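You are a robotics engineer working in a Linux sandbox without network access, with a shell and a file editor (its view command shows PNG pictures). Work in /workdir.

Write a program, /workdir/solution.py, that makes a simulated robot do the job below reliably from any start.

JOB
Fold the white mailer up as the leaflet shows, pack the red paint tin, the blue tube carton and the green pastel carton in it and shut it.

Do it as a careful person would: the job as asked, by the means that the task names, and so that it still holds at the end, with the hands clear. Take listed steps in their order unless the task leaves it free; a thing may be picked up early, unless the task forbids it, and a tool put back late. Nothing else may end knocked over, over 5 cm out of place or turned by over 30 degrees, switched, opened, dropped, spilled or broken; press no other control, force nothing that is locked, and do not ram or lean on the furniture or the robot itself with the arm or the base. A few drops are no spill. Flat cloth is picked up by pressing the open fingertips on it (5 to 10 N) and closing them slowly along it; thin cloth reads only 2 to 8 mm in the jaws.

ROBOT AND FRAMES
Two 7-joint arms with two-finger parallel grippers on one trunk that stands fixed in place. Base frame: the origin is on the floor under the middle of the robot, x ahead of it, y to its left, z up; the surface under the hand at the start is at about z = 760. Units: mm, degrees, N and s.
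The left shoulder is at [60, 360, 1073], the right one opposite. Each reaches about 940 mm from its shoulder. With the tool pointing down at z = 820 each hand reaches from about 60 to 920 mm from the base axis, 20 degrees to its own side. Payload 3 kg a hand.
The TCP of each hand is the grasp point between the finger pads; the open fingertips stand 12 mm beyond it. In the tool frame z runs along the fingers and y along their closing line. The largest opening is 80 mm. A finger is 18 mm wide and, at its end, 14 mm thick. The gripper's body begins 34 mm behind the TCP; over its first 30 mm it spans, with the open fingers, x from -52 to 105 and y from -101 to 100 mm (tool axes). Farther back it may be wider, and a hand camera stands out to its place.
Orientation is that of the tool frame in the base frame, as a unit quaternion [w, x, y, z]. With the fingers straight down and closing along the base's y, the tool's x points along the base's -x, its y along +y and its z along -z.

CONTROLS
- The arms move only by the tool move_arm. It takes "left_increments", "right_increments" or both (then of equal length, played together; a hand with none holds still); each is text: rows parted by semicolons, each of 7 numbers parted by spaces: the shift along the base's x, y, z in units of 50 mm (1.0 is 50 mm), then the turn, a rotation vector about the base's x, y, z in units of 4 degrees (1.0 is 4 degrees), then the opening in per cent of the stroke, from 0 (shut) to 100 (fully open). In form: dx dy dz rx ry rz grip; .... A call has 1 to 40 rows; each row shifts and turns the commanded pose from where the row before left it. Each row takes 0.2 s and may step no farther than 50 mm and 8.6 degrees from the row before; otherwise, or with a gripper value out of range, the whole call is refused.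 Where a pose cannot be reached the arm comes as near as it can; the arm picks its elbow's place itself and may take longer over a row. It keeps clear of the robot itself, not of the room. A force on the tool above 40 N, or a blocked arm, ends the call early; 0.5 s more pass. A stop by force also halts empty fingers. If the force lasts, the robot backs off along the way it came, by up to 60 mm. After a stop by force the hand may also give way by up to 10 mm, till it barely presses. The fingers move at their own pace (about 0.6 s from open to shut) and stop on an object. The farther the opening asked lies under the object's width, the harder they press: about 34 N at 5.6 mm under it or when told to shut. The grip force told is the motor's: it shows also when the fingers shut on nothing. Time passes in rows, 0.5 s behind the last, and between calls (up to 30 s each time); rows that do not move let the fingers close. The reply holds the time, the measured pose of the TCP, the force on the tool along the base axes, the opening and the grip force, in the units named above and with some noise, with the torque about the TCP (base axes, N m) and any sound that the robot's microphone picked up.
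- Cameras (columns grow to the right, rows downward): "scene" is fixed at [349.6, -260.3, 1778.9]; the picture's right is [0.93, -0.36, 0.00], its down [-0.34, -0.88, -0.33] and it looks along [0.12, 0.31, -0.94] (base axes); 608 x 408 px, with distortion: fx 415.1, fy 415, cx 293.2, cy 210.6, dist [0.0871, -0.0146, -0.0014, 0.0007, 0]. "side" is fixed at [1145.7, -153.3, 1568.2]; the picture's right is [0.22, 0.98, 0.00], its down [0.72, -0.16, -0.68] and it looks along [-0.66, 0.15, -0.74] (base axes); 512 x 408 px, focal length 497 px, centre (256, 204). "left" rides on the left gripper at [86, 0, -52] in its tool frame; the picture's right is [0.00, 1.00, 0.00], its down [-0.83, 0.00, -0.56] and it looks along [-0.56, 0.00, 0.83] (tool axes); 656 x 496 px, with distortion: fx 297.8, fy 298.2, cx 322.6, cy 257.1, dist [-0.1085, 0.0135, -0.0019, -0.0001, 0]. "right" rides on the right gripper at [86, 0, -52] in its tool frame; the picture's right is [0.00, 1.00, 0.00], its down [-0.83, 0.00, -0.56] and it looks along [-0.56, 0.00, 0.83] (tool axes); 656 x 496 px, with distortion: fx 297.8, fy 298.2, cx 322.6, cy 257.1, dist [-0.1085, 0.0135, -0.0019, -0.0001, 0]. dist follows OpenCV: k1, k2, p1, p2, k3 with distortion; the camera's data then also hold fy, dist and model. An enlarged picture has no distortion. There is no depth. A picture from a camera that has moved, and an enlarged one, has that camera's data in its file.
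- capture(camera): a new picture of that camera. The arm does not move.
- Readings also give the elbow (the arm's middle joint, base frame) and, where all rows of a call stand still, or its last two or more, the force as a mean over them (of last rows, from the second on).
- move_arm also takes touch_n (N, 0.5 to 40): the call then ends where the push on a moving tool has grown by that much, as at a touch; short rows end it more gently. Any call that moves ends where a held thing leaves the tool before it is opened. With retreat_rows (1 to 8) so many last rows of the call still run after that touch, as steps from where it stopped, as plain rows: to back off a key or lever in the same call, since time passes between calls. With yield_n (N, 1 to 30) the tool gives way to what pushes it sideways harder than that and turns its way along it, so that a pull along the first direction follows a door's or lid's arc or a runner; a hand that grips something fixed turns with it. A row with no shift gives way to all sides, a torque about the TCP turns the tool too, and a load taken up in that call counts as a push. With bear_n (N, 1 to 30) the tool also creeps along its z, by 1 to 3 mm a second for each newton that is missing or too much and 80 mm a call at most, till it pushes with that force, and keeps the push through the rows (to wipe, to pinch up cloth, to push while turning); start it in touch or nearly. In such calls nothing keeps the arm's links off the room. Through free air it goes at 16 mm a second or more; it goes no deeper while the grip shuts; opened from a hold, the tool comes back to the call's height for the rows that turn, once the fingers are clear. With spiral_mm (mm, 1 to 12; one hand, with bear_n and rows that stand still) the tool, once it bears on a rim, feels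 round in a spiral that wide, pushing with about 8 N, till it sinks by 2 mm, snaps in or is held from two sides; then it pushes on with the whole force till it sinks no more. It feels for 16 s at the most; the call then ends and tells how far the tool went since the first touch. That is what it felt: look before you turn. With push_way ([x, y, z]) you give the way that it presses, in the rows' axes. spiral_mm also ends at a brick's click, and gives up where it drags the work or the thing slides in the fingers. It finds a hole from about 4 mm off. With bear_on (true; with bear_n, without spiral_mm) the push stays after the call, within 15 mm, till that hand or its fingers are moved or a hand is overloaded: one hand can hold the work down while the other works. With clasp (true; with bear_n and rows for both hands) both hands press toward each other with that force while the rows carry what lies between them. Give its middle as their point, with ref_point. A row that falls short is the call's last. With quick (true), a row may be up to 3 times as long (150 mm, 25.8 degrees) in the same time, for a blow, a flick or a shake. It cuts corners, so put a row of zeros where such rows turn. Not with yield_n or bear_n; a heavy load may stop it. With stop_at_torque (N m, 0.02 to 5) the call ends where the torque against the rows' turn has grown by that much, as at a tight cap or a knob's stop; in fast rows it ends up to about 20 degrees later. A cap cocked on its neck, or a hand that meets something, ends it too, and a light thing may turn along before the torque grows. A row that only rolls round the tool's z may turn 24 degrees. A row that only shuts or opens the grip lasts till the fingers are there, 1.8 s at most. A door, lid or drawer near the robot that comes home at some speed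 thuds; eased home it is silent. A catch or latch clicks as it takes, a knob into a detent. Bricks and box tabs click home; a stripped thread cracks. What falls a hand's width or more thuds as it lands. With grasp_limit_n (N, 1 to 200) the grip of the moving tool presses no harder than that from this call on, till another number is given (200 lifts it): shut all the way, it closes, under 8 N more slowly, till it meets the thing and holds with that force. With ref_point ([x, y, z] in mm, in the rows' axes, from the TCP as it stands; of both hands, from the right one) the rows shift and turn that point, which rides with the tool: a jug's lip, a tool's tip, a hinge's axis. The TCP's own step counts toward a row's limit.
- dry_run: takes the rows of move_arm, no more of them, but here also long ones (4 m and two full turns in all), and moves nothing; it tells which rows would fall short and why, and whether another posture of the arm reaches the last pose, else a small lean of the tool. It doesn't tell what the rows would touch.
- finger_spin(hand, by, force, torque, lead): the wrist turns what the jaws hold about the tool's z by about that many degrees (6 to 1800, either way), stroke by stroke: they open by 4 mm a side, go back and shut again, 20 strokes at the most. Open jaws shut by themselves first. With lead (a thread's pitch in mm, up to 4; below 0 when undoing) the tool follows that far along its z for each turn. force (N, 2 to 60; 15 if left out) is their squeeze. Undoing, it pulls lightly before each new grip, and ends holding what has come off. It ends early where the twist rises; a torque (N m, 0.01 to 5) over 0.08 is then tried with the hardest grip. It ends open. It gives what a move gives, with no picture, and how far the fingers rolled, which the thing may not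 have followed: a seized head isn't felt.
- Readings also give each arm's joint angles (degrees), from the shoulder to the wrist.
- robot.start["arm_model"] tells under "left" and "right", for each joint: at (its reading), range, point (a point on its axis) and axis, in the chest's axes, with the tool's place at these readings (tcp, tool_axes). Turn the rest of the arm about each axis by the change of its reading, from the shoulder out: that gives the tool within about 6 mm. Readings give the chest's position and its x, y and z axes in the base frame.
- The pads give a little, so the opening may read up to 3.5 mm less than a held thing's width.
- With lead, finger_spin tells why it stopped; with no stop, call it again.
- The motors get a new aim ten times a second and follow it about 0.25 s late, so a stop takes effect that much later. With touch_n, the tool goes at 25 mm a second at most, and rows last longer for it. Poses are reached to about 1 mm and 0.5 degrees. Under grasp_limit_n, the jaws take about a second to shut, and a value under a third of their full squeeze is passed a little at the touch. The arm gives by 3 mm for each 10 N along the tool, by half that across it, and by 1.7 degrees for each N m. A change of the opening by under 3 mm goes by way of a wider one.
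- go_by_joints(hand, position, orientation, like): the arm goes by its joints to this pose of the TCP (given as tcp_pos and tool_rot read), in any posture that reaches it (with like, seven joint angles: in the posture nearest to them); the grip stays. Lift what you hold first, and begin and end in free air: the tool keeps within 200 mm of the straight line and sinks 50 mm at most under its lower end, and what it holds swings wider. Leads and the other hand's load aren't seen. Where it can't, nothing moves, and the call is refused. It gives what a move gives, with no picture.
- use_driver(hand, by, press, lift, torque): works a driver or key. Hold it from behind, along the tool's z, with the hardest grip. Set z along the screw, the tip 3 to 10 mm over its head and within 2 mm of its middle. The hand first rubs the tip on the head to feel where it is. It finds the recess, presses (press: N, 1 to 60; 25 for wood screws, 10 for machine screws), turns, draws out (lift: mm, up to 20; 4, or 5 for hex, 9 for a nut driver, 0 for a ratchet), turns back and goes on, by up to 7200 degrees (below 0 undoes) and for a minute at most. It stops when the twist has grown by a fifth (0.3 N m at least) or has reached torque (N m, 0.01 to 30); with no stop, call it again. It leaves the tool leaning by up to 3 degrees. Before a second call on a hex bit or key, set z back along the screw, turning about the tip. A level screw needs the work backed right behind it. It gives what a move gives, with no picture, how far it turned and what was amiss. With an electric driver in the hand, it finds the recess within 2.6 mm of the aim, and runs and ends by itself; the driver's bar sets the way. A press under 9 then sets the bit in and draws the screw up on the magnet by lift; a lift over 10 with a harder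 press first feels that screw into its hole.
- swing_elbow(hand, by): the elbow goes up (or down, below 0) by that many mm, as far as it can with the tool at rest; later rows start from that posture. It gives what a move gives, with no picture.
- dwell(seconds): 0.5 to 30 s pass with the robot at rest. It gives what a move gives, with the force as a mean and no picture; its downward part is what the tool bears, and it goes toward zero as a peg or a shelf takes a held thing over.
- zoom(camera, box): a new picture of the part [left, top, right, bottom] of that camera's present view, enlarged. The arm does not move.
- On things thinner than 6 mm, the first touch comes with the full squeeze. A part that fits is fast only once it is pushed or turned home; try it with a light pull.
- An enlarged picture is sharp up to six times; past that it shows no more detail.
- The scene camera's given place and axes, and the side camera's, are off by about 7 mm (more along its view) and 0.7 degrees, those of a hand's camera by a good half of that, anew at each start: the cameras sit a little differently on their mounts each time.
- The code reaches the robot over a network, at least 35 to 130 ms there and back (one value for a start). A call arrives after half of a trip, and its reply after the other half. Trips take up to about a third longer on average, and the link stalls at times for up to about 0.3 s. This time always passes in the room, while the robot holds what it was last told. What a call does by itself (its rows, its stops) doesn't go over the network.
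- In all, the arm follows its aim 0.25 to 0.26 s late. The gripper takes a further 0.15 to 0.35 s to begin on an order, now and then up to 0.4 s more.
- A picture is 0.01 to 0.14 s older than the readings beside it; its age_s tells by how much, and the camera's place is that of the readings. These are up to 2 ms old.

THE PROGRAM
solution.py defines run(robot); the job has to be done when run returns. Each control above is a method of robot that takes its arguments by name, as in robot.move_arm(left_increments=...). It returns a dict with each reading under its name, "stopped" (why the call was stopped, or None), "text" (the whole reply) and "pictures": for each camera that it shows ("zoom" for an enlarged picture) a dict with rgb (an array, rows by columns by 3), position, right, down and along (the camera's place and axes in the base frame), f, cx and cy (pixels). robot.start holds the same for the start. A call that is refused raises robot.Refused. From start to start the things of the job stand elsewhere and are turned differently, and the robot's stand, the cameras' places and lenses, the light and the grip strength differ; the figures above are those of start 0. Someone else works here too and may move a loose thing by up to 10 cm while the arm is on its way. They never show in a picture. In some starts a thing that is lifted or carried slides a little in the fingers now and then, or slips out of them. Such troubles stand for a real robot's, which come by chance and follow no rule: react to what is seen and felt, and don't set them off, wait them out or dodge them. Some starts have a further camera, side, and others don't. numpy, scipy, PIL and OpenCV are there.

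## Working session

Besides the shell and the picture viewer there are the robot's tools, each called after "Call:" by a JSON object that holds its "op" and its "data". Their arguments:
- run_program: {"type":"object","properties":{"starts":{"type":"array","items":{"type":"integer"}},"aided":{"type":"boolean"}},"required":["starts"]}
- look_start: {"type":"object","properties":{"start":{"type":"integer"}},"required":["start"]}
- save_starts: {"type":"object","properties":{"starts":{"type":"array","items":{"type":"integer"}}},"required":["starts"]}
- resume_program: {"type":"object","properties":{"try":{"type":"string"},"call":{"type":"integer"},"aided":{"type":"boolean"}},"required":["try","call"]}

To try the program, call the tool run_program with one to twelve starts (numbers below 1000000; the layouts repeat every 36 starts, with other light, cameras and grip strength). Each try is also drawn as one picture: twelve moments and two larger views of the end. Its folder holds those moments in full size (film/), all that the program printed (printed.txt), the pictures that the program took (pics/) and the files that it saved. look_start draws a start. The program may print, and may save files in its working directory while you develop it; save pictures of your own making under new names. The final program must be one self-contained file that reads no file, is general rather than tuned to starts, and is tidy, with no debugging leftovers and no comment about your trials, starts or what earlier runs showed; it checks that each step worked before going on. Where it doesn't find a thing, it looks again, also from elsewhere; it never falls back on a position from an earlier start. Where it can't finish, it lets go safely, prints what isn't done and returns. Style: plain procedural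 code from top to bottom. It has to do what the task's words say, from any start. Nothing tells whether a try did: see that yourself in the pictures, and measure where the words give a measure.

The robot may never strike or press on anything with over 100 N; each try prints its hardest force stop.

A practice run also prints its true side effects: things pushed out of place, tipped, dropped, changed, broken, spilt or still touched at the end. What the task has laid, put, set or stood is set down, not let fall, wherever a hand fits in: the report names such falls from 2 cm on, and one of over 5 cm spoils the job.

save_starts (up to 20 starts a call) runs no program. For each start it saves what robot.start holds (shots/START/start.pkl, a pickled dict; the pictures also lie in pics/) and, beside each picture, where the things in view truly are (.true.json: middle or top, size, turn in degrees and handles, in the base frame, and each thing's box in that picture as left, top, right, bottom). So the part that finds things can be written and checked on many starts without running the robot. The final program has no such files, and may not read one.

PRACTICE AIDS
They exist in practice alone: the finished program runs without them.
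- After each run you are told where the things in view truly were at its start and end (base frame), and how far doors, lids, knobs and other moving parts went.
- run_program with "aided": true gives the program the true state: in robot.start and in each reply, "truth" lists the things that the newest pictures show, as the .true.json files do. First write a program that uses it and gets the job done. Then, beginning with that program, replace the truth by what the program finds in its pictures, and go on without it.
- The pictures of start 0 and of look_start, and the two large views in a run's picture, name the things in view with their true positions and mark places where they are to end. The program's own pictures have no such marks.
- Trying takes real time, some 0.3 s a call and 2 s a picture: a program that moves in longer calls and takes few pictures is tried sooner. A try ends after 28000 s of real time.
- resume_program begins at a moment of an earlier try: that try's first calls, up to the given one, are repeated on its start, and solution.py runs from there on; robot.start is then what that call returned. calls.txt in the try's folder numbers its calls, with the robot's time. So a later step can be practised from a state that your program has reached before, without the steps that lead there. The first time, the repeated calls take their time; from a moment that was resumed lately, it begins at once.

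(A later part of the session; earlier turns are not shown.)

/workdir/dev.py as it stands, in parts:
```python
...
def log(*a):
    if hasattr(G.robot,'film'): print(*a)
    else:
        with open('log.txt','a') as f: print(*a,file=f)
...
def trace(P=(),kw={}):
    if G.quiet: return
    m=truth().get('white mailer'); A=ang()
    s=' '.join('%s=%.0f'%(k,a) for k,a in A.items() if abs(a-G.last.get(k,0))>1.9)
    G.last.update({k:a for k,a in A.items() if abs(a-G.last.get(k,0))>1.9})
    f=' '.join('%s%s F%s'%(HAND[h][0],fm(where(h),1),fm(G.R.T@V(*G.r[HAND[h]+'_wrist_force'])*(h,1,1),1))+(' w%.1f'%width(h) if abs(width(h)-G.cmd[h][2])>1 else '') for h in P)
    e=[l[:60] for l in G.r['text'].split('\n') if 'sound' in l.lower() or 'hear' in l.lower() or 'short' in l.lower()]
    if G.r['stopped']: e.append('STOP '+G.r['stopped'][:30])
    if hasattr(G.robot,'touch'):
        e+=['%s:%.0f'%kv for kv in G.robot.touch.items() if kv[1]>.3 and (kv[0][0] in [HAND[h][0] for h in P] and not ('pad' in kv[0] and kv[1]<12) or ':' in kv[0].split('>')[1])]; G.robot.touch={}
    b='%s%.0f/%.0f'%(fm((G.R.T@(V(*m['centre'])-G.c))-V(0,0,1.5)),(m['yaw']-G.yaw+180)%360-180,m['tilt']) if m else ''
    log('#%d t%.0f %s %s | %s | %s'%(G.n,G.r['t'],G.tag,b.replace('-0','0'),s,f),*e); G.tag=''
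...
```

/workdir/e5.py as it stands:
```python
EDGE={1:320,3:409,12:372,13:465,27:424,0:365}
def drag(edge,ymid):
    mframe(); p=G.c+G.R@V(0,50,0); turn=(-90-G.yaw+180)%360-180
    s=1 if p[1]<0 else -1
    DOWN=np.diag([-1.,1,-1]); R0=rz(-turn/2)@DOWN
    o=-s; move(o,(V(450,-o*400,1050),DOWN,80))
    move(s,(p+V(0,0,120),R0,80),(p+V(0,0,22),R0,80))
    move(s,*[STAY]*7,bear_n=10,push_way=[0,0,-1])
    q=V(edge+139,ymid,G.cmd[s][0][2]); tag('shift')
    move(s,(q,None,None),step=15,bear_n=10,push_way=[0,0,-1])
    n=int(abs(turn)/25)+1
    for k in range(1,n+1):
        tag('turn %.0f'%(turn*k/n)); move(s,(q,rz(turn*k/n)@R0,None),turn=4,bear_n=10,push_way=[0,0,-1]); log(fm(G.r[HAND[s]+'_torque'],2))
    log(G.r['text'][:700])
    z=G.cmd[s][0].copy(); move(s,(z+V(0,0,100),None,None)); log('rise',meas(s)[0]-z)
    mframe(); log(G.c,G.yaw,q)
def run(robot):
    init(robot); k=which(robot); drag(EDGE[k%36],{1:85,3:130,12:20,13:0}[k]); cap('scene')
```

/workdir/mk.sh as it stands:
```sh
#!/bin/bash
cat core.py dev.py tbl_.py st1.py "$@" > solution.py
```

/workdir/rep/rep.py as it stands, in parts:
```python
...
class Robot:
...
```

Call:
{"op": "run_program", "data": {"starts": [1,3,12,13], "aided": true}}

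```text
start 1: the program crashed; ended at 2 s after 1 calls; force stops 0; side effects: none; picture: runs/017_start1/film.png
truly, at the start (base frame, mm): white mailer middle [452.0, 85.0, 762.0], turned -53.0 degrees; red paint tin middle [479.0, 394.0, 769.0], turned 157.0 degrees; white mailer inside top [455.0, 87.0, 764.0], turned -53.0 degrees; blue tube carton middle [404.0, -209.0, 768.0], turned -29.0 degrees; green pastel carton middle [550.0, -384.0, 768.0], turned 176.0 degrees; watercolour set lid middle [734.0, -325.0, 779.0], turned to -0.0 degrees (shut 0.0, open 184.0); pocket watercolour set middle [735.0, -325.0, 768.0], turned -86.0 degrees; white mailer lid middle [584.0, 185.0, 763.0], turned to -0.0 degrees (shut 90.0, open 0.0); white mailer left lid wing middle [525.0, 264.0, 763.0], turned to -0.0 degrees (shut 90.0, open 0.0); white mailer tuck flap middle [647.0, 232.0, 764.0], turned to -0.0 degrees (shut 90.0, open 0.0); white mailer back wall middle [519.0, 135.0, 763.0], turned to 0.0 degrees (shut 90.0, open 0.0); white mailer right inner wall middle [562.0, -61.0, 763.0], turned to 0.0 degrees (shut 90.0, open 0.0); white mailer left back ear middle [452.0, 221.0, 762.0], turned to 0.0 degrees (shut 90.0, open 0.0); white mailer right lid wing middle [644.0, 106.0, 764.0], turned to 0.0 degrees (shut 90.0, open 0.0); white mailer right wall top middle [543.0, -36.0, 763.0], turned to 0.0 degrees (shut 90.0, open 0.0); empty half pan middle [695.0, -435.0, 767.0], turned -108.0 degrees
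truly, at the end (base frame, mm): white mailer middle [452.0, 85.0, 762.0], turned -53.0 degrees; red paint tin middle [479.0, 394.0, 769.0], turned 157.0 degrees; white mailer inside top [455.0, 87.0, 764.0], turned -53.0 degrees; blue tube carton middle [404.0, -209.0, 768.0], turned -29.0 degrees; green pastel carton middle [550.0, -384.0, 768.0], turned 176.0 degrees; white mailer lid middle [584.0, 185.0, 763.0], turned to -0.0 degrees (shut 90.0, open 0.0); white mailer left lid wing middle [525.0, 264.0, 763.0], turned to -0.0 degrees (shut 90.0, open 0.0); white mailer tuck flap middle [647.0, 232.0, 764.0], turned to -0.0 degrees (shut 90.0, open 0.0); white mailer back wall middle [519.0, 135.0, 763.0], turned to 0.0 degrees (shut 90.0, open 0.0); white mailer left back ear middle [452.0, 221.0, 762.0], turned to 0.0 degrees (shut 90.0, open 0.0); white mailer right lid wing middle [644.0, 106.0, 764.0], turned to 0.0 degrees (shut 90.0, open 0.0); empty half pan middle [695.0, -435.0, 767.0], turned -108.0 degrees; white mailer right back ear middle [583.0, 48.0, 763.0], turned to 0.0 degrees (shut 90.0, open 0.0); white paint tube middle [693.0, -515.0, 764.0], turned -85.0 degrees; white mailer left outer wall middle [381.0, 179.0, 762.0], turned to 0.0 degrees (shut 90.0, open 0.0); watercolour set lid middle [734.0, -325.0, 779.0], turned to -0.0 degrees (shut 0.0, open 184.0)
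truly, parts that move: watercolour set lid turns from 0 (shut) to 184 (open) degrees: -0 at the start, -0 to -0 on the way, -0 at the end; white mailer lid turns from 90 (shut) to 0 (open) degrees: -0 at the start, -0 to -0 on the way, -0 at the end; white mailer left lid wing turns from 90 (shut) to 0 (open) degrees: -0 at the start, -0 to -0 on the way, -0 at the end; white mailer tuck flap turns from 90 (shut) to 0 (open) degrees: -0 at the start, -0 to -0 on the way, -0 at the end; white mailer back wall turns from 90 (shut) to 0 (open) degrees: 0 at the start, 0 to 0 on the way, 0 at the end; white mailer right inner wall turns from 90 (shut) to 0 (open) degrees: 0 at the start, 0 to 0 on the way, 0 at the end; white mailer left back ear turns from 90 (shut) to 0 (open) degrees: 0 at the start, 0 to 0 on the way, 0 at the end; white mailer right lid wing turns from 90 (shut) to 0 (open) degrees: 0 at the start, 0 to 0 on the way, 0 at the end
Traceback (most recent call last):
  File "solution.py", line 177, in run
    init(robot); k=which(robot); drag(EDGE[k%36],{1:85,3:130,12:20,13:0}[k]); cap('scene')
                                 ~~~~^^^^^^^^^^^^^^^^^^^^^^^^^^^^^^^^^^^^^^^
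  File "solution.py", line 165, in drag
    o=-s; move(o,(V(450,-o*400,1050),DOWN,80))
          ~~~~^^^^^^^^^^^^^^^^^^^^^^^^^^^^^^^^
  File "solution.py", line 58, in move
    def move(s, *wps, **kw): return both({s: wps}, **kw)
                                    ~~~~^^^^^^^^^^^^^^^^
  File "solution.py", line 56, in both
    trace(P, kw)
    ~~~~~^^^^^^^
  File "solution.py", line 80, in trace
    e+=['%s:%.0f'%kv for kv in G.robot.touch.items() if kv[1]>.3 and (kv[0][0] in [HAND[h][0] for h in P] and not ('pad' in kv[0] and kv[1]<12) or ':' in kv[0].split('>')[1])]; G.robot.touch={}
                               ^^^^^^^^^^^^^^^^^^^
AttributeError: 'function' object has no attribute 'items'

start 3: the program crashed; ended at 2 s after 1 calls; force stops 0; side effects: none; picture: runs/017_start3/film.png
truly, at the start (base frame, mm): white mailer middle [639.0, 137.0, 763.0], turned 167.0 degrees; red paint tin middle [583.0, 538.0, 769.0], turned 55.0 degrees; white mailer inside top [638.0, 133.0, 764.0], turned 167.0 degrees; blue tube carton middle [557.0, -331.0, 768.0], turned 46.0 degrees; green pastel carton middle [642.0, -192.0, 768.0], turned 151.0 degrees; white mailer tuck flap middle [583.0, -100.0, 762.0], turned to -0.0 degrees (shut 90.0, open 0.0); white mailer left lid wing middle [697.0, -47.0, 763.0], turned to 0.0 degrees (shut 90.0, open 0.0); white mailer lid middle [601.0, -24.0, 763.0], turned to -0.0 degrees (shut 90.0, open 0.0); white mailer right front ear middle [552.0, 242.0, 762.0], turned to -0.0 degrees (shut 90.0, open 0.0); white mailer right inner wall middle [461.0, 179.0, 762.0], turned to 0.1 degrees (shut 90.0, open 0.0); white mailer right lid wing middle [505.0, -2.0, 762.0], turned to 0.1 degrees (shut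 90.0, open 0.0); white mailer left back ear middle [726.0, 32.0, 764.0], turned to 0.0 degrees (shut 90.0, open 0.0); white mailer right wall top middle [492.0, 172.0, 762.0], turned to 0.1 degrees (shut 90.0, open 0.0); white mailer back wall middle [620.0, 56.0, 763.0], turned to -0.0 degrees (shut 90.0, open 0.0); white mailer right outer wall middle [524.0, 164.0, 762.0], turned to 0.2 degrees (shut 90.0, open 0.0); watercolour set lid middle [835.0, -275.0, 779.0], turned to -0.0 degrees (shut 0.0, open 184.0)
truly, at the end (base frame, mm): white mailer middle [639.0, 137.0, 763.0], turned 167.0 degrees; red paint tin middle [583.0, 538.0, 769.0], turned 55.0 degrees; white mailer inside top [638.0, 133.0, 764.0], turned 167.0 degrees; blue tube carton middle [557.0, -331.0, 768.0], turned 46.0 degrees; green pastel carton middle [642.0, -192.0, 768.0], turned 151.0 degrees; white mailer right front ear middle [552.0, 242.0, 762.0], turned to -0.0 degrees (shut 90.0, open 0.0); white mailer right inner wall middle [461.0, 179.0, 762.0], turned to 0.1 degrees (shut 90.0, open 0.0); white mailer right wall top middle [492.0, 172.0, 762.0], turned to 0.1 degrees (shut 90.0, open 0.0); white mailer right outer wall middle [524.0, 164.0, 762.0], turned to 0.2 degrees (shut 90.0, open 0.0); white mailer front wall middle [658.0, 218.0, 763.0], turned to 0.0 degrees (shut 90.0, open 0.0); white mailer right back ear middle [515.0, 82.0, 762.0], turned to 0.0 degrees (shut 90.0, open 0.0); white mailer back wall middle [620.0, 56.0, 763.0], turned to -0.0 degrees (shut 90.0, open 0.0); white mailer left front ear middle [764.0, 192.0, 764.0], turned to -0.0 degrees (shut 90.0, open 0.0); white mailer right lid wing middle [505.0, -2.0, 762.0], turned to 0.1 degrees (shut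 90.0, open 0.0); white mailer left outer wall middle [754.0, 110.0, 764.0], turned to -0.0 degrees (shut 90.0, open 0.0); white mailer lid middle [601.0, -24.0, 763.0], turned to -0.0 degrees (shut 90.0, open 0.0)
truly, parts that move: white mailer tuck flap turns from 90 (shut) to 0 (open) degrees: -0 at the start, -0 to -0 on the way, -0 at the end; white mailer left lid wing turns from 90 (shut) to 0 (open) degrees: 0 at the start, 0 to 0 on the way, 0 at the end; white mailer lid turns from 90 (shut) to 0 (open) degrees: -0 at the start, -0 to -0 on the way, -0 at the end; white mailer right front ear turns from 90 (shut) to 0 (open) degrees: -0 at the start, -0 to -0 on the way, -0 at the end; white mailer right inner wall turns from 90 (shut) to 0 (open) degrees: 0.1 at the start, 0.1 to 0.1 on the way, 0.1 at the end; white mailer right lid wing turns from 90 (shut) to 0 (open) degrees: 0.1 at the start, 0.1 to 0.1 on the way, 0.1 at the end; white mailer left back ear turns from 90 (shut) to 0 (open) degrees: 0 at the start, 0 to 0 on the way, 0 at the end; white mailer right wall top turns from 90 (shut) to 0 (open) degrees: 0.1 at the start, 0.1 to 0.1 on the way, 0.1 at the end
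Traceback (most recent call last):
  File "solution.py", line 177, in run
    init(robot); k=which(robot); drag(EDGE[k%36],{1:85,3:130,12:20,13:0}[k]); cap('scene')
                                 ~~~~^^^^^^^^^^^^^^^^^^^^^^^^^^^^^^^^^^^^^^^
  File "solution.py", line 165, in drag
    o=-s; move(o,(V(450,-o*400,1050),DOWN,80))
          ~~~~^^^^^^^^^^^^^^^^^^^^^^^^^^^^^^^^
  File "solution.py", line 58, in move
    def move(s, *wps, **kw): return both({s: wps}, **kw)
                                    ~~~~^^^^^^^^^^^^^^^^
  File "solution.py", line 56, in both
    trace(P, kw)
    ~~~~~^^^^^^^
  File "solution.py", line 80, in trace
    e+=['%s:%.0f'%kv for kv in G.robot.touch.items() if kv[1]>.3 and (kv[0][0] in [HAND[h][0] for h in P] and not ('pad' in kv[0] and kv[1]<12) or ':' in kv[0].split('>')[1])]; G.robot.touch={}
                               ^^^^^^^^^^^^^^^^^^^
AttributeError: 'function' object has no attribute 'items'

start 12: the program crashed; ended at 2 s after 1 calls; force stops 0; side effects: none; picture: runs/017_start12/film.png
truly, at the start (base frame, mm): white mailer middle [509.0, 77.0, 762.0], turned 153.0 degrees; red paint tin middle [544.0, 270.0, 769.0], turned 122.0 degrees; white mailer inside top [507.0, 74.0, 764.0], turned 153.0 degrees; blue tube carton middle [437.0, -239.0, 768.0], turned 166.0 degrees; green pastel carton middle [635.0, -289.0, 770.0], turned -163.0 degrees; white mailer front wall middle [547.0, 151.0, 763.0], turned to 0.0 degrees (shut 90.0, open 0.0); white mailer left front ear middle [643.0, 100.0, 763.0], turned to 0.0 degrees (shut 90.0, open 0.0); white mailer right front ear middle [450.0, 200.0, 762.0], turned to -0.0 degrees (shut 90.0, open 0.0); white mailer left outer wall middle [614.0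, 23.0, 763.0], turned to 0.0 degrees (shut 90.0, open 0.0); white mailer right outer wall middle [404.0, 132.0, 762.0], turned to 0.0 degrees (shut 90.0, open 0.0); white mailer left wall top middle [643.0, 8.0, 763.0], turned to -0.0 degrees (shut 90.0, open 0.0); white mailer right wall top middle [375.0, 147.0, 762.0], turned to -0.0 degrees (shut 90.0, open 0.0); white mailer left lid wing middle [520.0, -115.0, 763.0], turned to -0.0 degrees (shut 90.0, open 0.0); white mailer left inner wall middle [672.0, -7.0, 764.0], turned to -0.0 degrees (shut 90.0, open 0.0); white mailer right inner wall middle [347.0, 162.0, 761.0], turned to -0.0 degrees (shut 90.0, open 0.0); white mailer back wall middle [471.0, 3.0, 762.0], turned to 0.0 degrees (shut 90.0, open 0.0)
truly, at the end (base frame, mm): white mailer middle [509.0, 77.0, 762.0], turned 153.0 degrees; red paint tin middle [544.0, 270.0, 769.0], turned 122.0 degrees; white mailer inside top [507.0, 74.0, 764.0], turned 153.0 degrees; blue tube carton middle [437.0, -239.0, 768.0], turned 166.0 degrees; green pastel carton middle [635.0, -289.0, 770.0], turned -163.0 degrees; white mailer front wall middle [547.0, 151.0, 763.0], turned to 0.0 degrees (shut 90.0, open 0.0); white mailer left front ear middle [643.0, 100.0, 763.0], turned to 0.0 degrees (shut 90.0, open 0.0); white mailer right front ear middle [450.0, 200.0, 762.0], turned to -0.0 degrees (shut 90.0, open 0.0); white mailer left outer wall middle [614.0, 23.0, 763.0], turned to 0.0 degrees (shut 90.0, open 0.0); white mailer right outer wall middle [404.0, 132.0, 762.0], turned to 0.0 degrees (shut 90.0, open 0.0); white mailer left wall top middle [643.0, 8.0, 763.0], turned to -0.0 degrees (shut 90.0, open 0.0); white mailer right wall top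 middle [375.0, 147.0, 762.0], turned to -0.0 degrees (shut 90.0, open 0.0); white mailer left inner wall middle [672.0, -7.0, 764.0], turned to -0.0 degrees (shut 90.0, open 0.0); white mailer right inner wall middle [347.0, 162.0, 761.0], turned to -0.0 degrees (shut 90.0, open 0.0); white mailer back wall middle [471.0, 3.0, 762.0], turned to 0.0 degrees (shut 90.0, open 0.0); white mailer left back ear middle [568.0, -46.0, 763.0], turned to 0.0 degrees (shut 90.0, open 0.0)
truly, parts that move: white mailer front wall turns from 90 (shut) to 0 (open) degrees: 0 at the start, 0 to 0 on the way, 0 at the end; white mailer left front ear turns from 90 (shut) to 0 (open) degrees: 0 at the start, 0 to 0 on the way, 0 at the end; white mailer right front ear turns from 90 (shut) to 0 (open) degrees: -0 at the start, -0 to -0 on the way, -0 at the end; white mailer left outer wall turns from 90 (shut) to 0 (open) degrees: 0 at the start, 0 to 0 on the way, 0 at the end; white mailer right outer wall turns from 90 (shut) to 0 (open) degrees: 0 at the start, 0 to 0 on the way, 0 at the end; white mailer left wall top turns from 90 (shut) to 0 (open) degrees: -0 at the start, -0 to -0 on the way, -0 at the end; white mailer right wall top turns from 90 (shut) to 0 (open) degrees: -0 at the start, -0 to -0 on the way, -0 at the end; white mailer left lid wing turns from 90 (shut) to 0 (open) degrees: -0 at the start, -0 to -0 on the way, -0 at the end
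Traceback (most recent call last):
  File "solution.py", line 177, in run
    init(robot); k=which(robot); drag(EDGE[k%36],{1:85,3:130,12:20,13:0}[k]); cap('scene')
                                 ~~~~^^^^^^^^^^^^^^^^^^^^^^^^^^^^^^^^^^^^^^^
  File "solution.py", line 165, in drag
    o=-s; move(o,(V(450,-o*400,1050),DOWN,80))
          ~~~~^^^^^^^^^^^^^^^^^^^^^^^^^^^^^^^^
  File "solution.py", line 58, in move
    def move(s, *wps, **kw): return both({s: wps}, **kw)
                                    ~~~~^^^^^^^^^^^^^^^^
  File "solution.py", line 56, in both
    trace(P, kw)
    ~~~~~^^^^^^^
  File "solution.py", line 80, in trace
    e+=['%s:%.0f'%kv for kv in G.robot.touch.items() if kv[1]>.3 and (kv[0][0] in [HAND[h][0] for h in P] and not ('pad' in kv[0] and kv[1]<12) or ':' in kv[0].split('>')[1])]; G.robot.touch={}
                               ^^^^^^^^^^^^^^^^^^^
AttributeError: 'function' object has no attribute 'items'

start 13: the program crashed; ended at 2 s after 1 calls; force stops 0; side effects: none; picture: runs/017_start13/film.png
truly, at the start (base frame, mm): white mailer middle [730.0, -18.0, 763.0], turned 100.0 degrees; red paint tin middle [555.0, 280.0, 769.0], turned -167.0 degrees; white mailer inside top [726.0, -19.0, 765.0], turned 100.0 degrees; blue tube carton middle [652.0, -274.0, 768.0], turned 170.0 degrees; green pastel carton middle [707.0, -358.0, 768.0], turned -3.0 degrees; white mailer left lid wing middle [583.0, -144.0, 762.0], turned to -0.0 degrees (shut 90.0, open 0.0); white mailer right lid wing middle [550.0, 51.0, 762.0], turned to -0.0 degrees (shut 90.0, open 0.0); white mailer left inner wall middle [761.0, -199.0, 764.0], turned to -0.0 degrees (shut 90.0, open 0.0); white mailer left back ear middle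 [668.0, -139.0, 763.0], turned to 0.0 degrees (shut 90.0, open 0.0); white mailer right back ear middle [631.0, 75.0, 762.0], turned to -0.0 degrees (shut 90.0, open 0.0); empty half pan middle [845.0, -485.0, 767.0], turned -108.0 degrees; white mailer left wall top middle [756.0, -167.0, 763.0], turned to -0.0 degrees (shut 90.0, open 0.0); white mailer lid middle [567.0, -46.0, 762.0], turned to 0.2 degrees (shut 90.0, open 0.0); white mailer tuck flap middle [490.0, -60.0, 762.0], turned to 0.0 degrees (shut 90.0, open 0.0); watercolour set lid middle [885.0, -375.0, 779.0], turned to -0.0 degrees (shut 0.0, open 184.0); white mailer left outer wall middle [750.0, -134.0, 763.0], turned to 0.0 degrees (shut 90.0, open 0.0)
truly, at the end (base frame, mm): white mailer middle [730.0, -18.0, 763.0], turned 100.0 degrees; red paint tin middle [555.0, 280.0, 769.0], turned -167.0 degrees; white mailer inside top [726.0, -19.0, 765.0], turned 100.0 degrees; blue tube carton middle [652.0, -274.0, 768.0], turned 170.0 degrees; green pastel carton middle [707.0, -358.0, 768.0], turned -3.0 degrees; white mailer left lid wing middle [583.0, -144.0, 762.0], turned to -0.0 degrees (shut 90.0, open 0.0); white mailer left inner wall middle [761.0, -199.0, 764.0], turned to -0.0 degrees (shut 90.0, open 0.0); white mailer left back ear middle [668.0, -139.0, 763.0], turned to 0.0 degrees (shut 90.0, open 0.0); empty half pan middle [845.0, -485.0, 767.0], turned -108.0 degrees; white mailer left wall top middle [756.0, -167.0, 763.0], turned to -0.0 degrees (shut 90.0, open 0.0); watercolour set lid middle [885.0, -375.0, 779.0], turned to -0.0 degrees (shut 0.0, open 184.0); white mailer left outer wall middle [750.0, -134.0, 763.0], turned to 0.0 degrees (shut 90.0, open 0.0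); pocket watercolour set middle [885.0, -375.0, 768.0], turned -86.0 degrees; white paint tube middle [843.0, -565.0, 764.0], turned -85.0 degrees; empty half pan middle [895.0, -485.0, 767.0], turned -78.0 degrees; white mailer tuck flap middle [490.0, -60.0, 762.0], turned to 0.0 degrees (shut 90.0, open 0.0)
truly, parts that move: white mailer left lid wing turns from 90 (shut) to 0 (open) degrees: -0 at the start, -0 to -0 on the way, -0 at the end; white mailer right lid wing turns from 90 (shut) to 0 (open) degrees: -0 at the start, -0 to -0 on the way, -0 at the end; white mailer left inner wall turns from 90 (shut) to 0 (open) degrees: -0 at the start, -0 to -0 on the way, -0 at the end; white mailer left back ear turns from 90 (shut) to 0 (open) degrees: 0 at the start, 0 to 0 on the way, 0 at the end; white mailer right back ear turns from 90 (shut) to 0 (open) degrees: -0 at the start, -0 to -0 on the way, -0 at the end; white mailer left wall top turns from 90 (shut) to 0 (open) degrees: -0 at the start, -0 to -0 on the way, -0 at the end; white mailer lid turns from 90 (shut) to 0 (open) degrees: 0.2 at the start, 0.2 to 0.2 on the way, 0.2 at the end; white mailer tuck flap turns from 90 (shut) to 0 (open) degrees: 0 at the start, 0 to 0 on the way, 0 at the end
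Traceback (most recent call last):
  File "solution.py", line 177, in run
    init(robot); k=which(robot); drag(EDGE[k%36],{1:85,3:130,12:20,13:0}[k]); cap('scene')
                                 ~~~~^^^^^^^^^^^^^^^^^^^^^^^^^^^^^^^^^^^^^^^
  File "solution.py", line 165, in drag
    o=-s; move(o,(V(450,-o*400,1050),DOWN,80))
          ~~~~^^^^^^^^^^^^^^^^^^^^^^^^^^^^^^^^
  File "solution.py", line 58, in move
    def move(s, *wps, **kw): return both({s: wps}, **kw)
                                    ~~~~^^^^^^^^^^^^^^^^
  File "solution.py", line 56, in both
    trace(P, kw)
    ~~~~~^^^^^^^
  File "solution.py", line 80, in trace
    e+=['%s:%.0f'%kv for kv in G.robot.touch.items() if kv[1]>.3 and (kv[0][0] in [HAND[h][0] for h in P] and not ('pad' in kv[0] and kv[1]<12) or ':' in kv[0].split('>')[1])]; G.robot.touch={}
                               ^^^^^^^^^^^^^^^^^^^
AttributeError: 'function' object has no attribute 'items'
```

```bash
cd /workdir && ./lg 4 260
```

```text
== /workdir/runs/017_start1
Traceback (most recent call last):
  File "solution.py", line 177, in run
    init(robot); k=which(robot); drag(EDGE[k%36],{1:85,3:130,12:20,13:0}[k]); cap('scene')
                                 ~~~~^^^^^^^^^^^^^^^^^^^^^^^^^^^^^^^^^^^^^^^
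  File "solution.py", line 165, in drag
    o=-s; move(o,(V(450,-o*400,1050),DOWN,80))
          ~~~~^^^^^^^^^^^^^^^^^^^^^^^^^^^^^^^^
  File "solution.py", line 58, in move
    def move(s, *wps, **kw): return both({s: wps}, **kw)
== /workdir/runs/017_start12
Traceback (most recent call last):
  File "solution.py", line 177, in run
    init(robot); k=which(robot); drag(EDGE[k%36],{1:85,3:130,12:20,13:0}[k]); cap('scene')
                                 ~~~~^^^^^^^^^^^^^^^^^^^^^^^^^^^^^^^^^^^^^^^
  File "solution.py", line 165, in drag
    o=-s; move(o,(V(450,-o*400,1050),DOWN,80))
          ~~~~^^^^^^^^^^^^^^^^^^^^^^^^^^^^^^^^
  File "solution.py", line 58, in move
    def move(s, *wps, **kw): return both({s: wps}, **kw)
== /workdir/runs/017_start13
Traceback (most recent call last):
  File "solution.py", line 177, in run
    init(robot); k=which(robot); drag(EDGE[k%36],{1:85,3:130,12:20,13:0}[k]); cap('scene')
                                 ~~~~^^^^^^^^^^^^^^^^^^^^^^^^^^^^^^^^^^^^^^^
  File "solution.py", line 165, in drag
    o=-s; move(o,(V(450,-o*400,1050),DOWN,80))
          ~~~~^^^^^^^^^^^^^^^^^^^^^^^^^^^^^^^^
  File "solution.py", line 58, in move
    def move(s, *wps, **kw): return both({s: wps}, **kw)
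== /workdir/runs/017_start3
Traceback (most recent call last):
  File "solution.py", line 177, in run
    init(robot); k=which(robot); drag(EDGE[k%36],{1:85,3:130,12:20,13:0}[k]); cap('scene')
                                 ~~~~^^^^^^^^^^^^^^^^^^^^^^^^^^^^^^^^^^^^^^^
  File "solution.py", line 165, in drag
    o=-s; move(o,(V(450,-o*400,1050),DOWN,80))
          ~~~~^^^^^^^^^^^^^^^^^^^^^^^^^^^^^^^^
  File "solution.py", line 58, in move
    def move(s, *wps, **kw): return both({s: wps}, **kw)
```

```bash
cd /workdir && sed -i "s/hasattr(G.robot,'film')/REP()/g; s/hasattr(G.robot,'touch')/REP()/g" dev.py && sed -i "2i def REP(): return type(G.robot).__module__=='rep'" dev.py && sed -i 's/{1:320,3:409,12:372,13:465,27:424,0:365}/{1:315,3:415,12:372,13:465,27:424,0:365}/; s/\[:700\]/[:600]/' e5.py && ./mk.sh e5.py && cat > chk.py <<'EOF'
# run solution.py on the replica, to catch crashes:  chk.py start_no x y yaw
import sys,runpy; sys.path.insert(0,'rep'); import rep
a=[float(x) for x in sys.argv[1:]]
g=runpy.run_path('solution.py'); g['run'].__globals__['which']=lambda r:int(a[0])
g['run'](rep.Robot(c=a[1:3],yaw=a[3],items=((560,480,0),(560,-430,0),(560,-520,0))))
EOF
python3 chk.py 3 639 137 167 | tail -4; sed -i 's/grep -A12 Traceback $d\/printed.txt/grep -A99 Traceback $d\/printed.txt | tail -4/' lg
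```

```text
#10 t17  (104 -19 0)38/0 |  | l(-81.2 26.0 99.5) F(0.0 -0.0 0.0)
rise [ 0.  -0.  96.5]
[541.6 178.9 760. ] -155.0382686802077 [554. 130. 775.]
```

Call:
{"op": "run_program", "data": {"starts": [3,13], "aided": true}}

```text
start 3: the program ran to its end; ended at 19 s after 11 calls; force stops 0; side effects: none; picture: runs/018_start3/film.png
truly, at the start (base frame, mm): white mailer middle [639.0, 137.0, 763.0], turned 167.0 degrees; red paint tin middle [583.0, 538.0, 769.0], turned 55.0 degrees; white mailer inside top [638.0, 133.0, 764.0], turned 167.0 degrees; blue tube carton middle [557.0, -331.0, 768.0], turned 46.0 degrees; green pastel carton middle [642.0, -192.0, 768.0], turned 151.0 degrees; white mailer tuck flap middle [583.0, -100.0, 762.0], turned to -0.0 degrees (shut 90.0, open 0.0); white mailer left lid wing middle [697.0, -47.0, 763.0], turned to 0.0 degrees (shut 90.0, open 0.0); white mailer lid middle [601.0, -24.0, 763.0], turned to -0.0 degrees (shut 90.0, open 0.0); white mailer right front ear middle [552.0, 242.0, 762.0], turned to -0.0 degrees (shut 90.0, open 0.0); white mailer right inner wall middle [461.0, 179.0, 762.0], turned to 0.1 degrees (shut 90.0, open 0.0); white mailer right lid wing middle [505.0, -2.0, 762.0], turned to 0.1 degrees (shut 90.0, open 0.0); white mailer left back ear middle [726.0, 32.0, 764.0], turned to 0.0 degrees (shut 90.0, open 0.0); white mailer right wall top middle [492.0, 172.0, 762.0], turned to 0.1 degrees (shut 90.0, open 0.0); white mailer back wall middle [620.0, 56.0, 763.0], turned to -0.0 degrees (shut 90.0, open 0.0); white mailer right outer wall middle [524.0, 164.0, 762.0], turned to 0.2 degrees (shut 90.0, open 0.0); watercolour set lid middle [835.0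, -275.0, 779.0], turned to -0.0 degrees (shut 0.0, open 184.0)
truly, at the end (base frame, mm): white mailer middle [565.0, 176.0, 762.0], turned 178.0 degrees; red paint tin middle [583.0, 538.0, 769.0], turned 55.0 degrees; white mailer inside top [565.0, 172.0, 763.0], turned 178.0 degrees; blue tube carton middle [557.0, -331.0, 768.0], turned 46.0 degrees; green pastel carton middle [642.0, -192.0, 768.0], turned 151.0 degrees; white mailer back wall middle [562.0, 92.0, 762.0], turned to 0.0 degrees (shut 90.0, open 0.0); white mailer right back ear middle [454.0, 98.0, 762.0], turned to 0.8 degrees (shut 90.0, open 0.0); white mailer right outer wall middle [448.0, 180.0, 762.0], turned to 0.0 degrees (shut 90.0, open 0.0); white mailer lid middle [559.0, 10.0, 761.0], turned to 0.0 degrees (shut 90.0, open 0.0); white mailer left back ear middle [671.0, 89.0, 762.0], turned to 1.2 degrees (shut 90.0, open 0.0); white mailer front wall middle [569.0, 259.0, 762.0], turned to 0.7 degrees (shut 90.0, open 0.0); white mailer left outer wall middle [683.0, 171.0, 763.0], turned to 2.2 degrees (shut 90.0, open 0.0); white mailer right wall top middle [415.0, 182.0, 762.0], turned to 0.1 degrees (shut 90.0, open 0.0); white mailer right lid wing middle [460.0, 14.0, 762.0], turned to 0.7 degrees (shut 90.0, open 0.0); white mailer right front ear middle [460.0, 262.0, 762.0], turned to 0.5 degrees (shut 90.0, open 0.0); white mailer left lid wing middle [657.0, 6.0, 762.0], turned to 0.2 degrees (shut 90.0, open 0.0)
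truly, parts that move: white mailer tuck flap turns from 90 (shut) to 0 (open) degrees: -0 at the start, -0 to -0 on the way, -0 at the end; white mailer left lid wing turns from 90 (shut) to 0 (open) degrees: 0 at the start, 0 to 0.2 on the way, 0.2 at the end; white mailer lid turns from 90 (shut) to 0 (open) degrees: -0 at the start, -0 to 0.1 on the way, 0 at the end; white mailer right front ear turns from 90 (shut) to 0 (open) degrees: -0 at the start, -0 to 0.5 on the way, 0.5 at the end; white mailer right inner wall turns from 90 (shut) to 0 (open) degrees: 0.1 at the start, 0.1 to 0.1 on the way, 0.1 at the end; white mailer right lid wing turns from 90 (shut) to 0 (open) degrees: 0.1 at the start, 0.1 to 0.7 on the way, 0.7 at the end; white mailer left back ear turns from 90 (shut) to 0 (open) degrees: 0 at the start, 0 to 1.2 on the way, 1.2 at the end; white mailer right wall top turns from 90 (shut) to 0 (open) degrees: 0.1 at the start, 0.1 to 0.1 on the way, 0.1 at the end

start 13: the program ran to its end; ended at 24 s after 13 calls; force stops 1, the hardest at 40 N; side effects: none; picture: runs/018_start13/film.png
truly, at the start (base frame, mm): white mailer middle [730.0, -18.0, 763.0], turned 100.0 degrees; red paint tin middle [555.0, 280.0, 769.0], turned -167.0 degrees; white mailer inside top [726.0, -19.0, 765.0], turned 100.0 degrees; blue tube carton middle [652.0, -274.0, 768.0], turned 170.0 degrees; green pastel carton middle [707.0, -358.0, 768.0], turned -3.0 degrees; white mailer left lid wing middle [583.0, -144.0, 762.0], turned to -0.0 degrees (shut 90.0, open 0.0); white mailer right lid wing middle [550.0, 51.0, 762.0], turned to -0.0 degrees (shut 90.0, open 0.0); white mailer left inner wall middle [761.0, -199.0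, 764.0], turned to -0.0 degrees (shut 90.0, open 0.0); white mailer left back ear middle [668.0, -139.0, 763.0], turned to 0.0 degrees (shut 90.0, open 0.0); white mailer right back ear middle [631.0, 75.0, 762.0], turned to -0.0 degrees (shut 90.0, open 0.0); empty half pan middle [845.0, -485.0, 767.0], turned -108.0 degrees; white mailer left wall top middle [756.0, -167.0, 763.0], turned to -0.0 degrees (shut 90.0, open 0.0); white mailer lid middle [567.0, -46.0, 762.0], turned to 0.2 degrees (shut 90.0, open 0.0); white mailer tuck flap middle [490.0, -60.0, 762.0], turned to 0.0 degrees (shut 90.0, open 0.0); watercolour set lid middle [885.0, -375.0, 779.0], turned to -0.0 degrees (shut 0.0, open 184.0); white mailer left outer wall middle [750.0, -134.0, 763.0], turned to 0.0 degrees (shut 90.0, open 0.0)
truly, at the end (base frame, mm): white mailer middle [607.0, 30.0, 762.0], turned 138.0 degrees; red paint tin middle [555.0, 280.0, 769.0], turned -167.0 degrees; white mailer inside top [605.0, 27.0, 763.0], turned 138.0 degrees; blue tube carton middle [652.0, -274.0, 768.0], turned 170.0 degrees; green pastel carton middle [707.0, -358.0, 768.0], turned -3.0 degrees; white mailer back wall middle [551.0, -31.0, 762.0], turned to 0.0 degrees (shut 90.0, open 0.0); white mailer left outer wall middle [695.0, -49.0, 762.0], turned to 1.6 degrees (shut 90.0, open 0.0); white mailer left back ear middle [632.0, -104.0, 762.0], turned to 0.2 degrees (shut 90.0, open 0.0); white mailer front wall middle [664.0, 92.0, 762.0], turned to 1.4 degrees (shut 90.0, open 0.0); white mailer left wall top middle [719.0, -71.0, 763.0], turned to 0.0 degrees (shut 90.0, open 0.0); white mailer right back ear middle [472.0, 43.0, 762.0], turned to 0.5 degrees (shut 90.0, open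 0.0); white mailer right outer wall middle [520.0, 110.0, 762.0], turned to 0.0 degrees (shut 90.0, open 0.0); white mailer lid middle [496.0, -92.0, 762.0], turned to 0.0 degrees (shut 90.0, open 0.0); white mailer left front ear middle [743.0, 18.0, 763.0], turned to 1.6 degrees (shut 90.0, open 0.0); white mailer left lid wing middle [568.0, -159.0, 762.0], turned to 0.2 degrees (shut 90.0, open 0.0); white mailer left inner wall middle [743.0, -93.0, 764.0], turned to 0.0 degrees (shut 90.0, open 0.0)
truly, parts that move: white mailer left lid wing turns from 90 (shut) to 0 (open) degrees: -0 at the start, -0 to 0.2 on the way, 0.2 at the end; white mailer right lid wing turns from 90 (shut) to 0 (open) degrees: -0 at the start, -0 to 0.4 on the way, 0.3 at the end; white mailer left inner wall turns from 90 (shut) to 0 (open) degrees: -0 at the start, -0 to -0 on the way, 0 at the end; white mailer left back ear turns from 90 (shut) to 0 (open) degrees: 0 at the start, 0 to 0.2 on the way, 0.2 at the end; white mailer right back ear turns from 90 (shut) to 0 (open) degrees: -0 at the start, -0 to 0.6 on the way, 0.5 at the end; white mailer left wall top turns from 90 (shut) to 0 (open) degrees: -0 at the start, -0 to -0 on the way, 0 at the end; white mailer lid turns from 90 (shut) to 0 (open) degrees: 0.2 at the start, 0 to 0.2 on the way, 0 at the end; white mailer tuck flap turns from 90 (shut) to 0 (open) degrees: 0 at the start, 0 to 0 on the way, 0 at the end
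```

```bash
cd /workdir && ./lg 2 330
```

```text
== /workdir/runs/018_start13
#1 t2  (0 0 2)0/1 |  | l(-460.6 201.7 276.0) F(-0.2 0.6 0.5)
#2 t6  (0 0 2)0/1 |  | r(1.2 48.5 9.5) F(0.2 0.3 0.2)
#3 t8  (0 -1 2)0/1 |  | r(1.1 48.0 4.0) F(-0.5 3.1 9.5)
#4 t9 shift (5 12 2)0/1 |  | r(7.5 63.1 3.9) F(-0.4 0.9 0.3) STOP stopped in row 3 (right hand):
#5 t10 turn 24 (42 59 0)13/1 |  | r(39.9 117.4 3.5) F(-0.8 -1.7 11.3)
(-0.03 0.05 -0.03)
#6 t12 turn 49 (57 66 0)22/1 |  | r(40.0 121.7 3.6) F(-0.3 -2.3 9.5)
(0.11 -0.13 -0.20)
#7 t14 turn 73 (70 76 0)27/0 | fw=2 low=2 | r(40.5 120.7 3.3) F(-2.1 -2.8 10.2)
(0.27 -0.11 -0.16)
#8 t16 turn 97 (75 88 0)30/0 | lfe=2 | r(40.0 119.7 3.0) F(-0.4 -2.8 8.6)
(0.44 0.04 -0.20)
#9 t18 turn 121 (77 100 0)33/0 |  | r(40.6 122.4 3.3) F(0.6 -2.5 9.4)
(0.33 0.24 -0.10)
#10 t20 turn 146 (74 106 0)35/0 |  | r(40.0 121.8 3.3) F(2.7 0.8 10.4)
(-0.17 -0.35 0.04)
#11 t22 turn 170 (69 112 0)38/0 |  | r(41.0 121.7 3.3) F(2.9 0.4 11.3)
(0.07 0.44 -0.20)
t: 22.4
left_tcp_pos: [451.1, 400.8, 1048.3]
left_tool_rot: [0.0, 0.0, 1.0, 0.0]
left_wrist_force: [0.1, 0.1, -0.3]
left_torque: [-0.04, 0.0, -0.02]
left_gripper_width: 79.9
left_finger_force: 0.1
left_joint angles: [7.9, -26.3, -13.3, 148.3, -7.0, 57.6, -0.3]
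left_elbow: [-3.6, 389.2, 1391.3]
right_tcp_pos: [603.0, 1.3, 775.3]
right_tool_rot: [0.0, -0.673, 0.74, -0.001]
right_wrist_force: [-0.9, 2.8, 11.3]
right_torque: [0.07, 0.44, -0.2]
right_gripper_width: 79.9
right_finger_force: 0.1
right_joint angles: [8.1, 47.7, 27.5, 100.4, -32.2, 39.9, -31.5]
right_elbow: [337.1, -283.9, 1231.7]
righ
#12 t24  (69 113 0)38/0 |  | r(37.8 124.1 94.1) F(0.9 1.0 0.1)
rise [-1.8 -3.5 90.8]
[607.  30. 760.] 138.0 [604.   0. 776.]
== /workdir/runs/018_start3
#1 t2  (0 0 2)0/1 |  | r(63.1 565.2 277.7) F(-0.4 -0.9 0.6)
#2 t5  (0 0 2)0/1 |  | l(-0.6 50.7 10.3) F(-0.2 0.4 0.1)
#3 t7  (-1 0 2)0/1 |  | l(0.7 50.0 4.1) F(-3.9 -0.6 12.1)
#4 t9 shift (66 -22 0)1/0 | low=4 | l(-78.8 26.6 3.2) F(3.6 1.0 10.0)
#5 t11 turn 21 (69 -22 0)4/0 |  | l(-83.2 25.8 3.0) F(0.1 -0.4 10.3)
(-0.04 0.06 -0.21)
#6 t12 turn 41 (71 -24 0)6/0 |  | l(-82.1 25.8 3.0) F(-0.6 0.4 7.9)
(-0.11 0.03 -0.21)
#7 t14 turn 62 (73 -23 0)7/0 |  | l(-80.7 25.9 3.1) F(1.0 -1.0 8.7)
(0.03 -0.06 -0.10)
#8 t16 turn 82 (77 -22 0)9/0 |  | l(-81.2 25.7 3.1) F(1.3 -2.3 8.0)
(0.06 0.01 -0.19)
#9 t18 turn 103 (81 -21 0)11/0 |  | l(-81.5 25.8 3.2) F(0.4 -0.6 8.7)
(0.05 0.05 -0.11)
t: 17.5
left_tcp_pos: [553.8, 130.2, 775.2]
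left_tool_rot: [-0.001, -0.433, 0.901, 0.0]
left_wrist_force: [0.5, 0.5, 8.7]
left_torque: [0.05, 0.05, -0.11]
left_gripper_width: 79.9
left_finger_force: 0.0
left_joint angles: [35.8, 31.0, -9.5, 126.4, 12.6, 23.5, 67.3]
left_elbow: [256.1, 233.2, 1300.4]
right_tcp_pos: [450.5, -399.7, 1049.7]
right_tool_rot: [0.0, 0.0, 1.0, 0.0]
right_wrist_force: [-0.1, -1.5, 1.1]
right_torque: [-0.03, -0.02, 0.0]
right_gripper_width: 79.9
right_finger_force: 0.0
right_joint angles: [2.4, -26.1, -7.9, 148.3, -4.1, 57.6, -2.5]
right_elbow: [-7.1, -370.0, 1391.0]
le
#10 t19  (81 -21 0)11/0 |  | l(-83.0 25.3 98.3) F(0.4 0.0 0.0)
rise [-1.2  0.9 95.1]
[565. 176. 760.] 178.0 [554.  130.  776.1]
```

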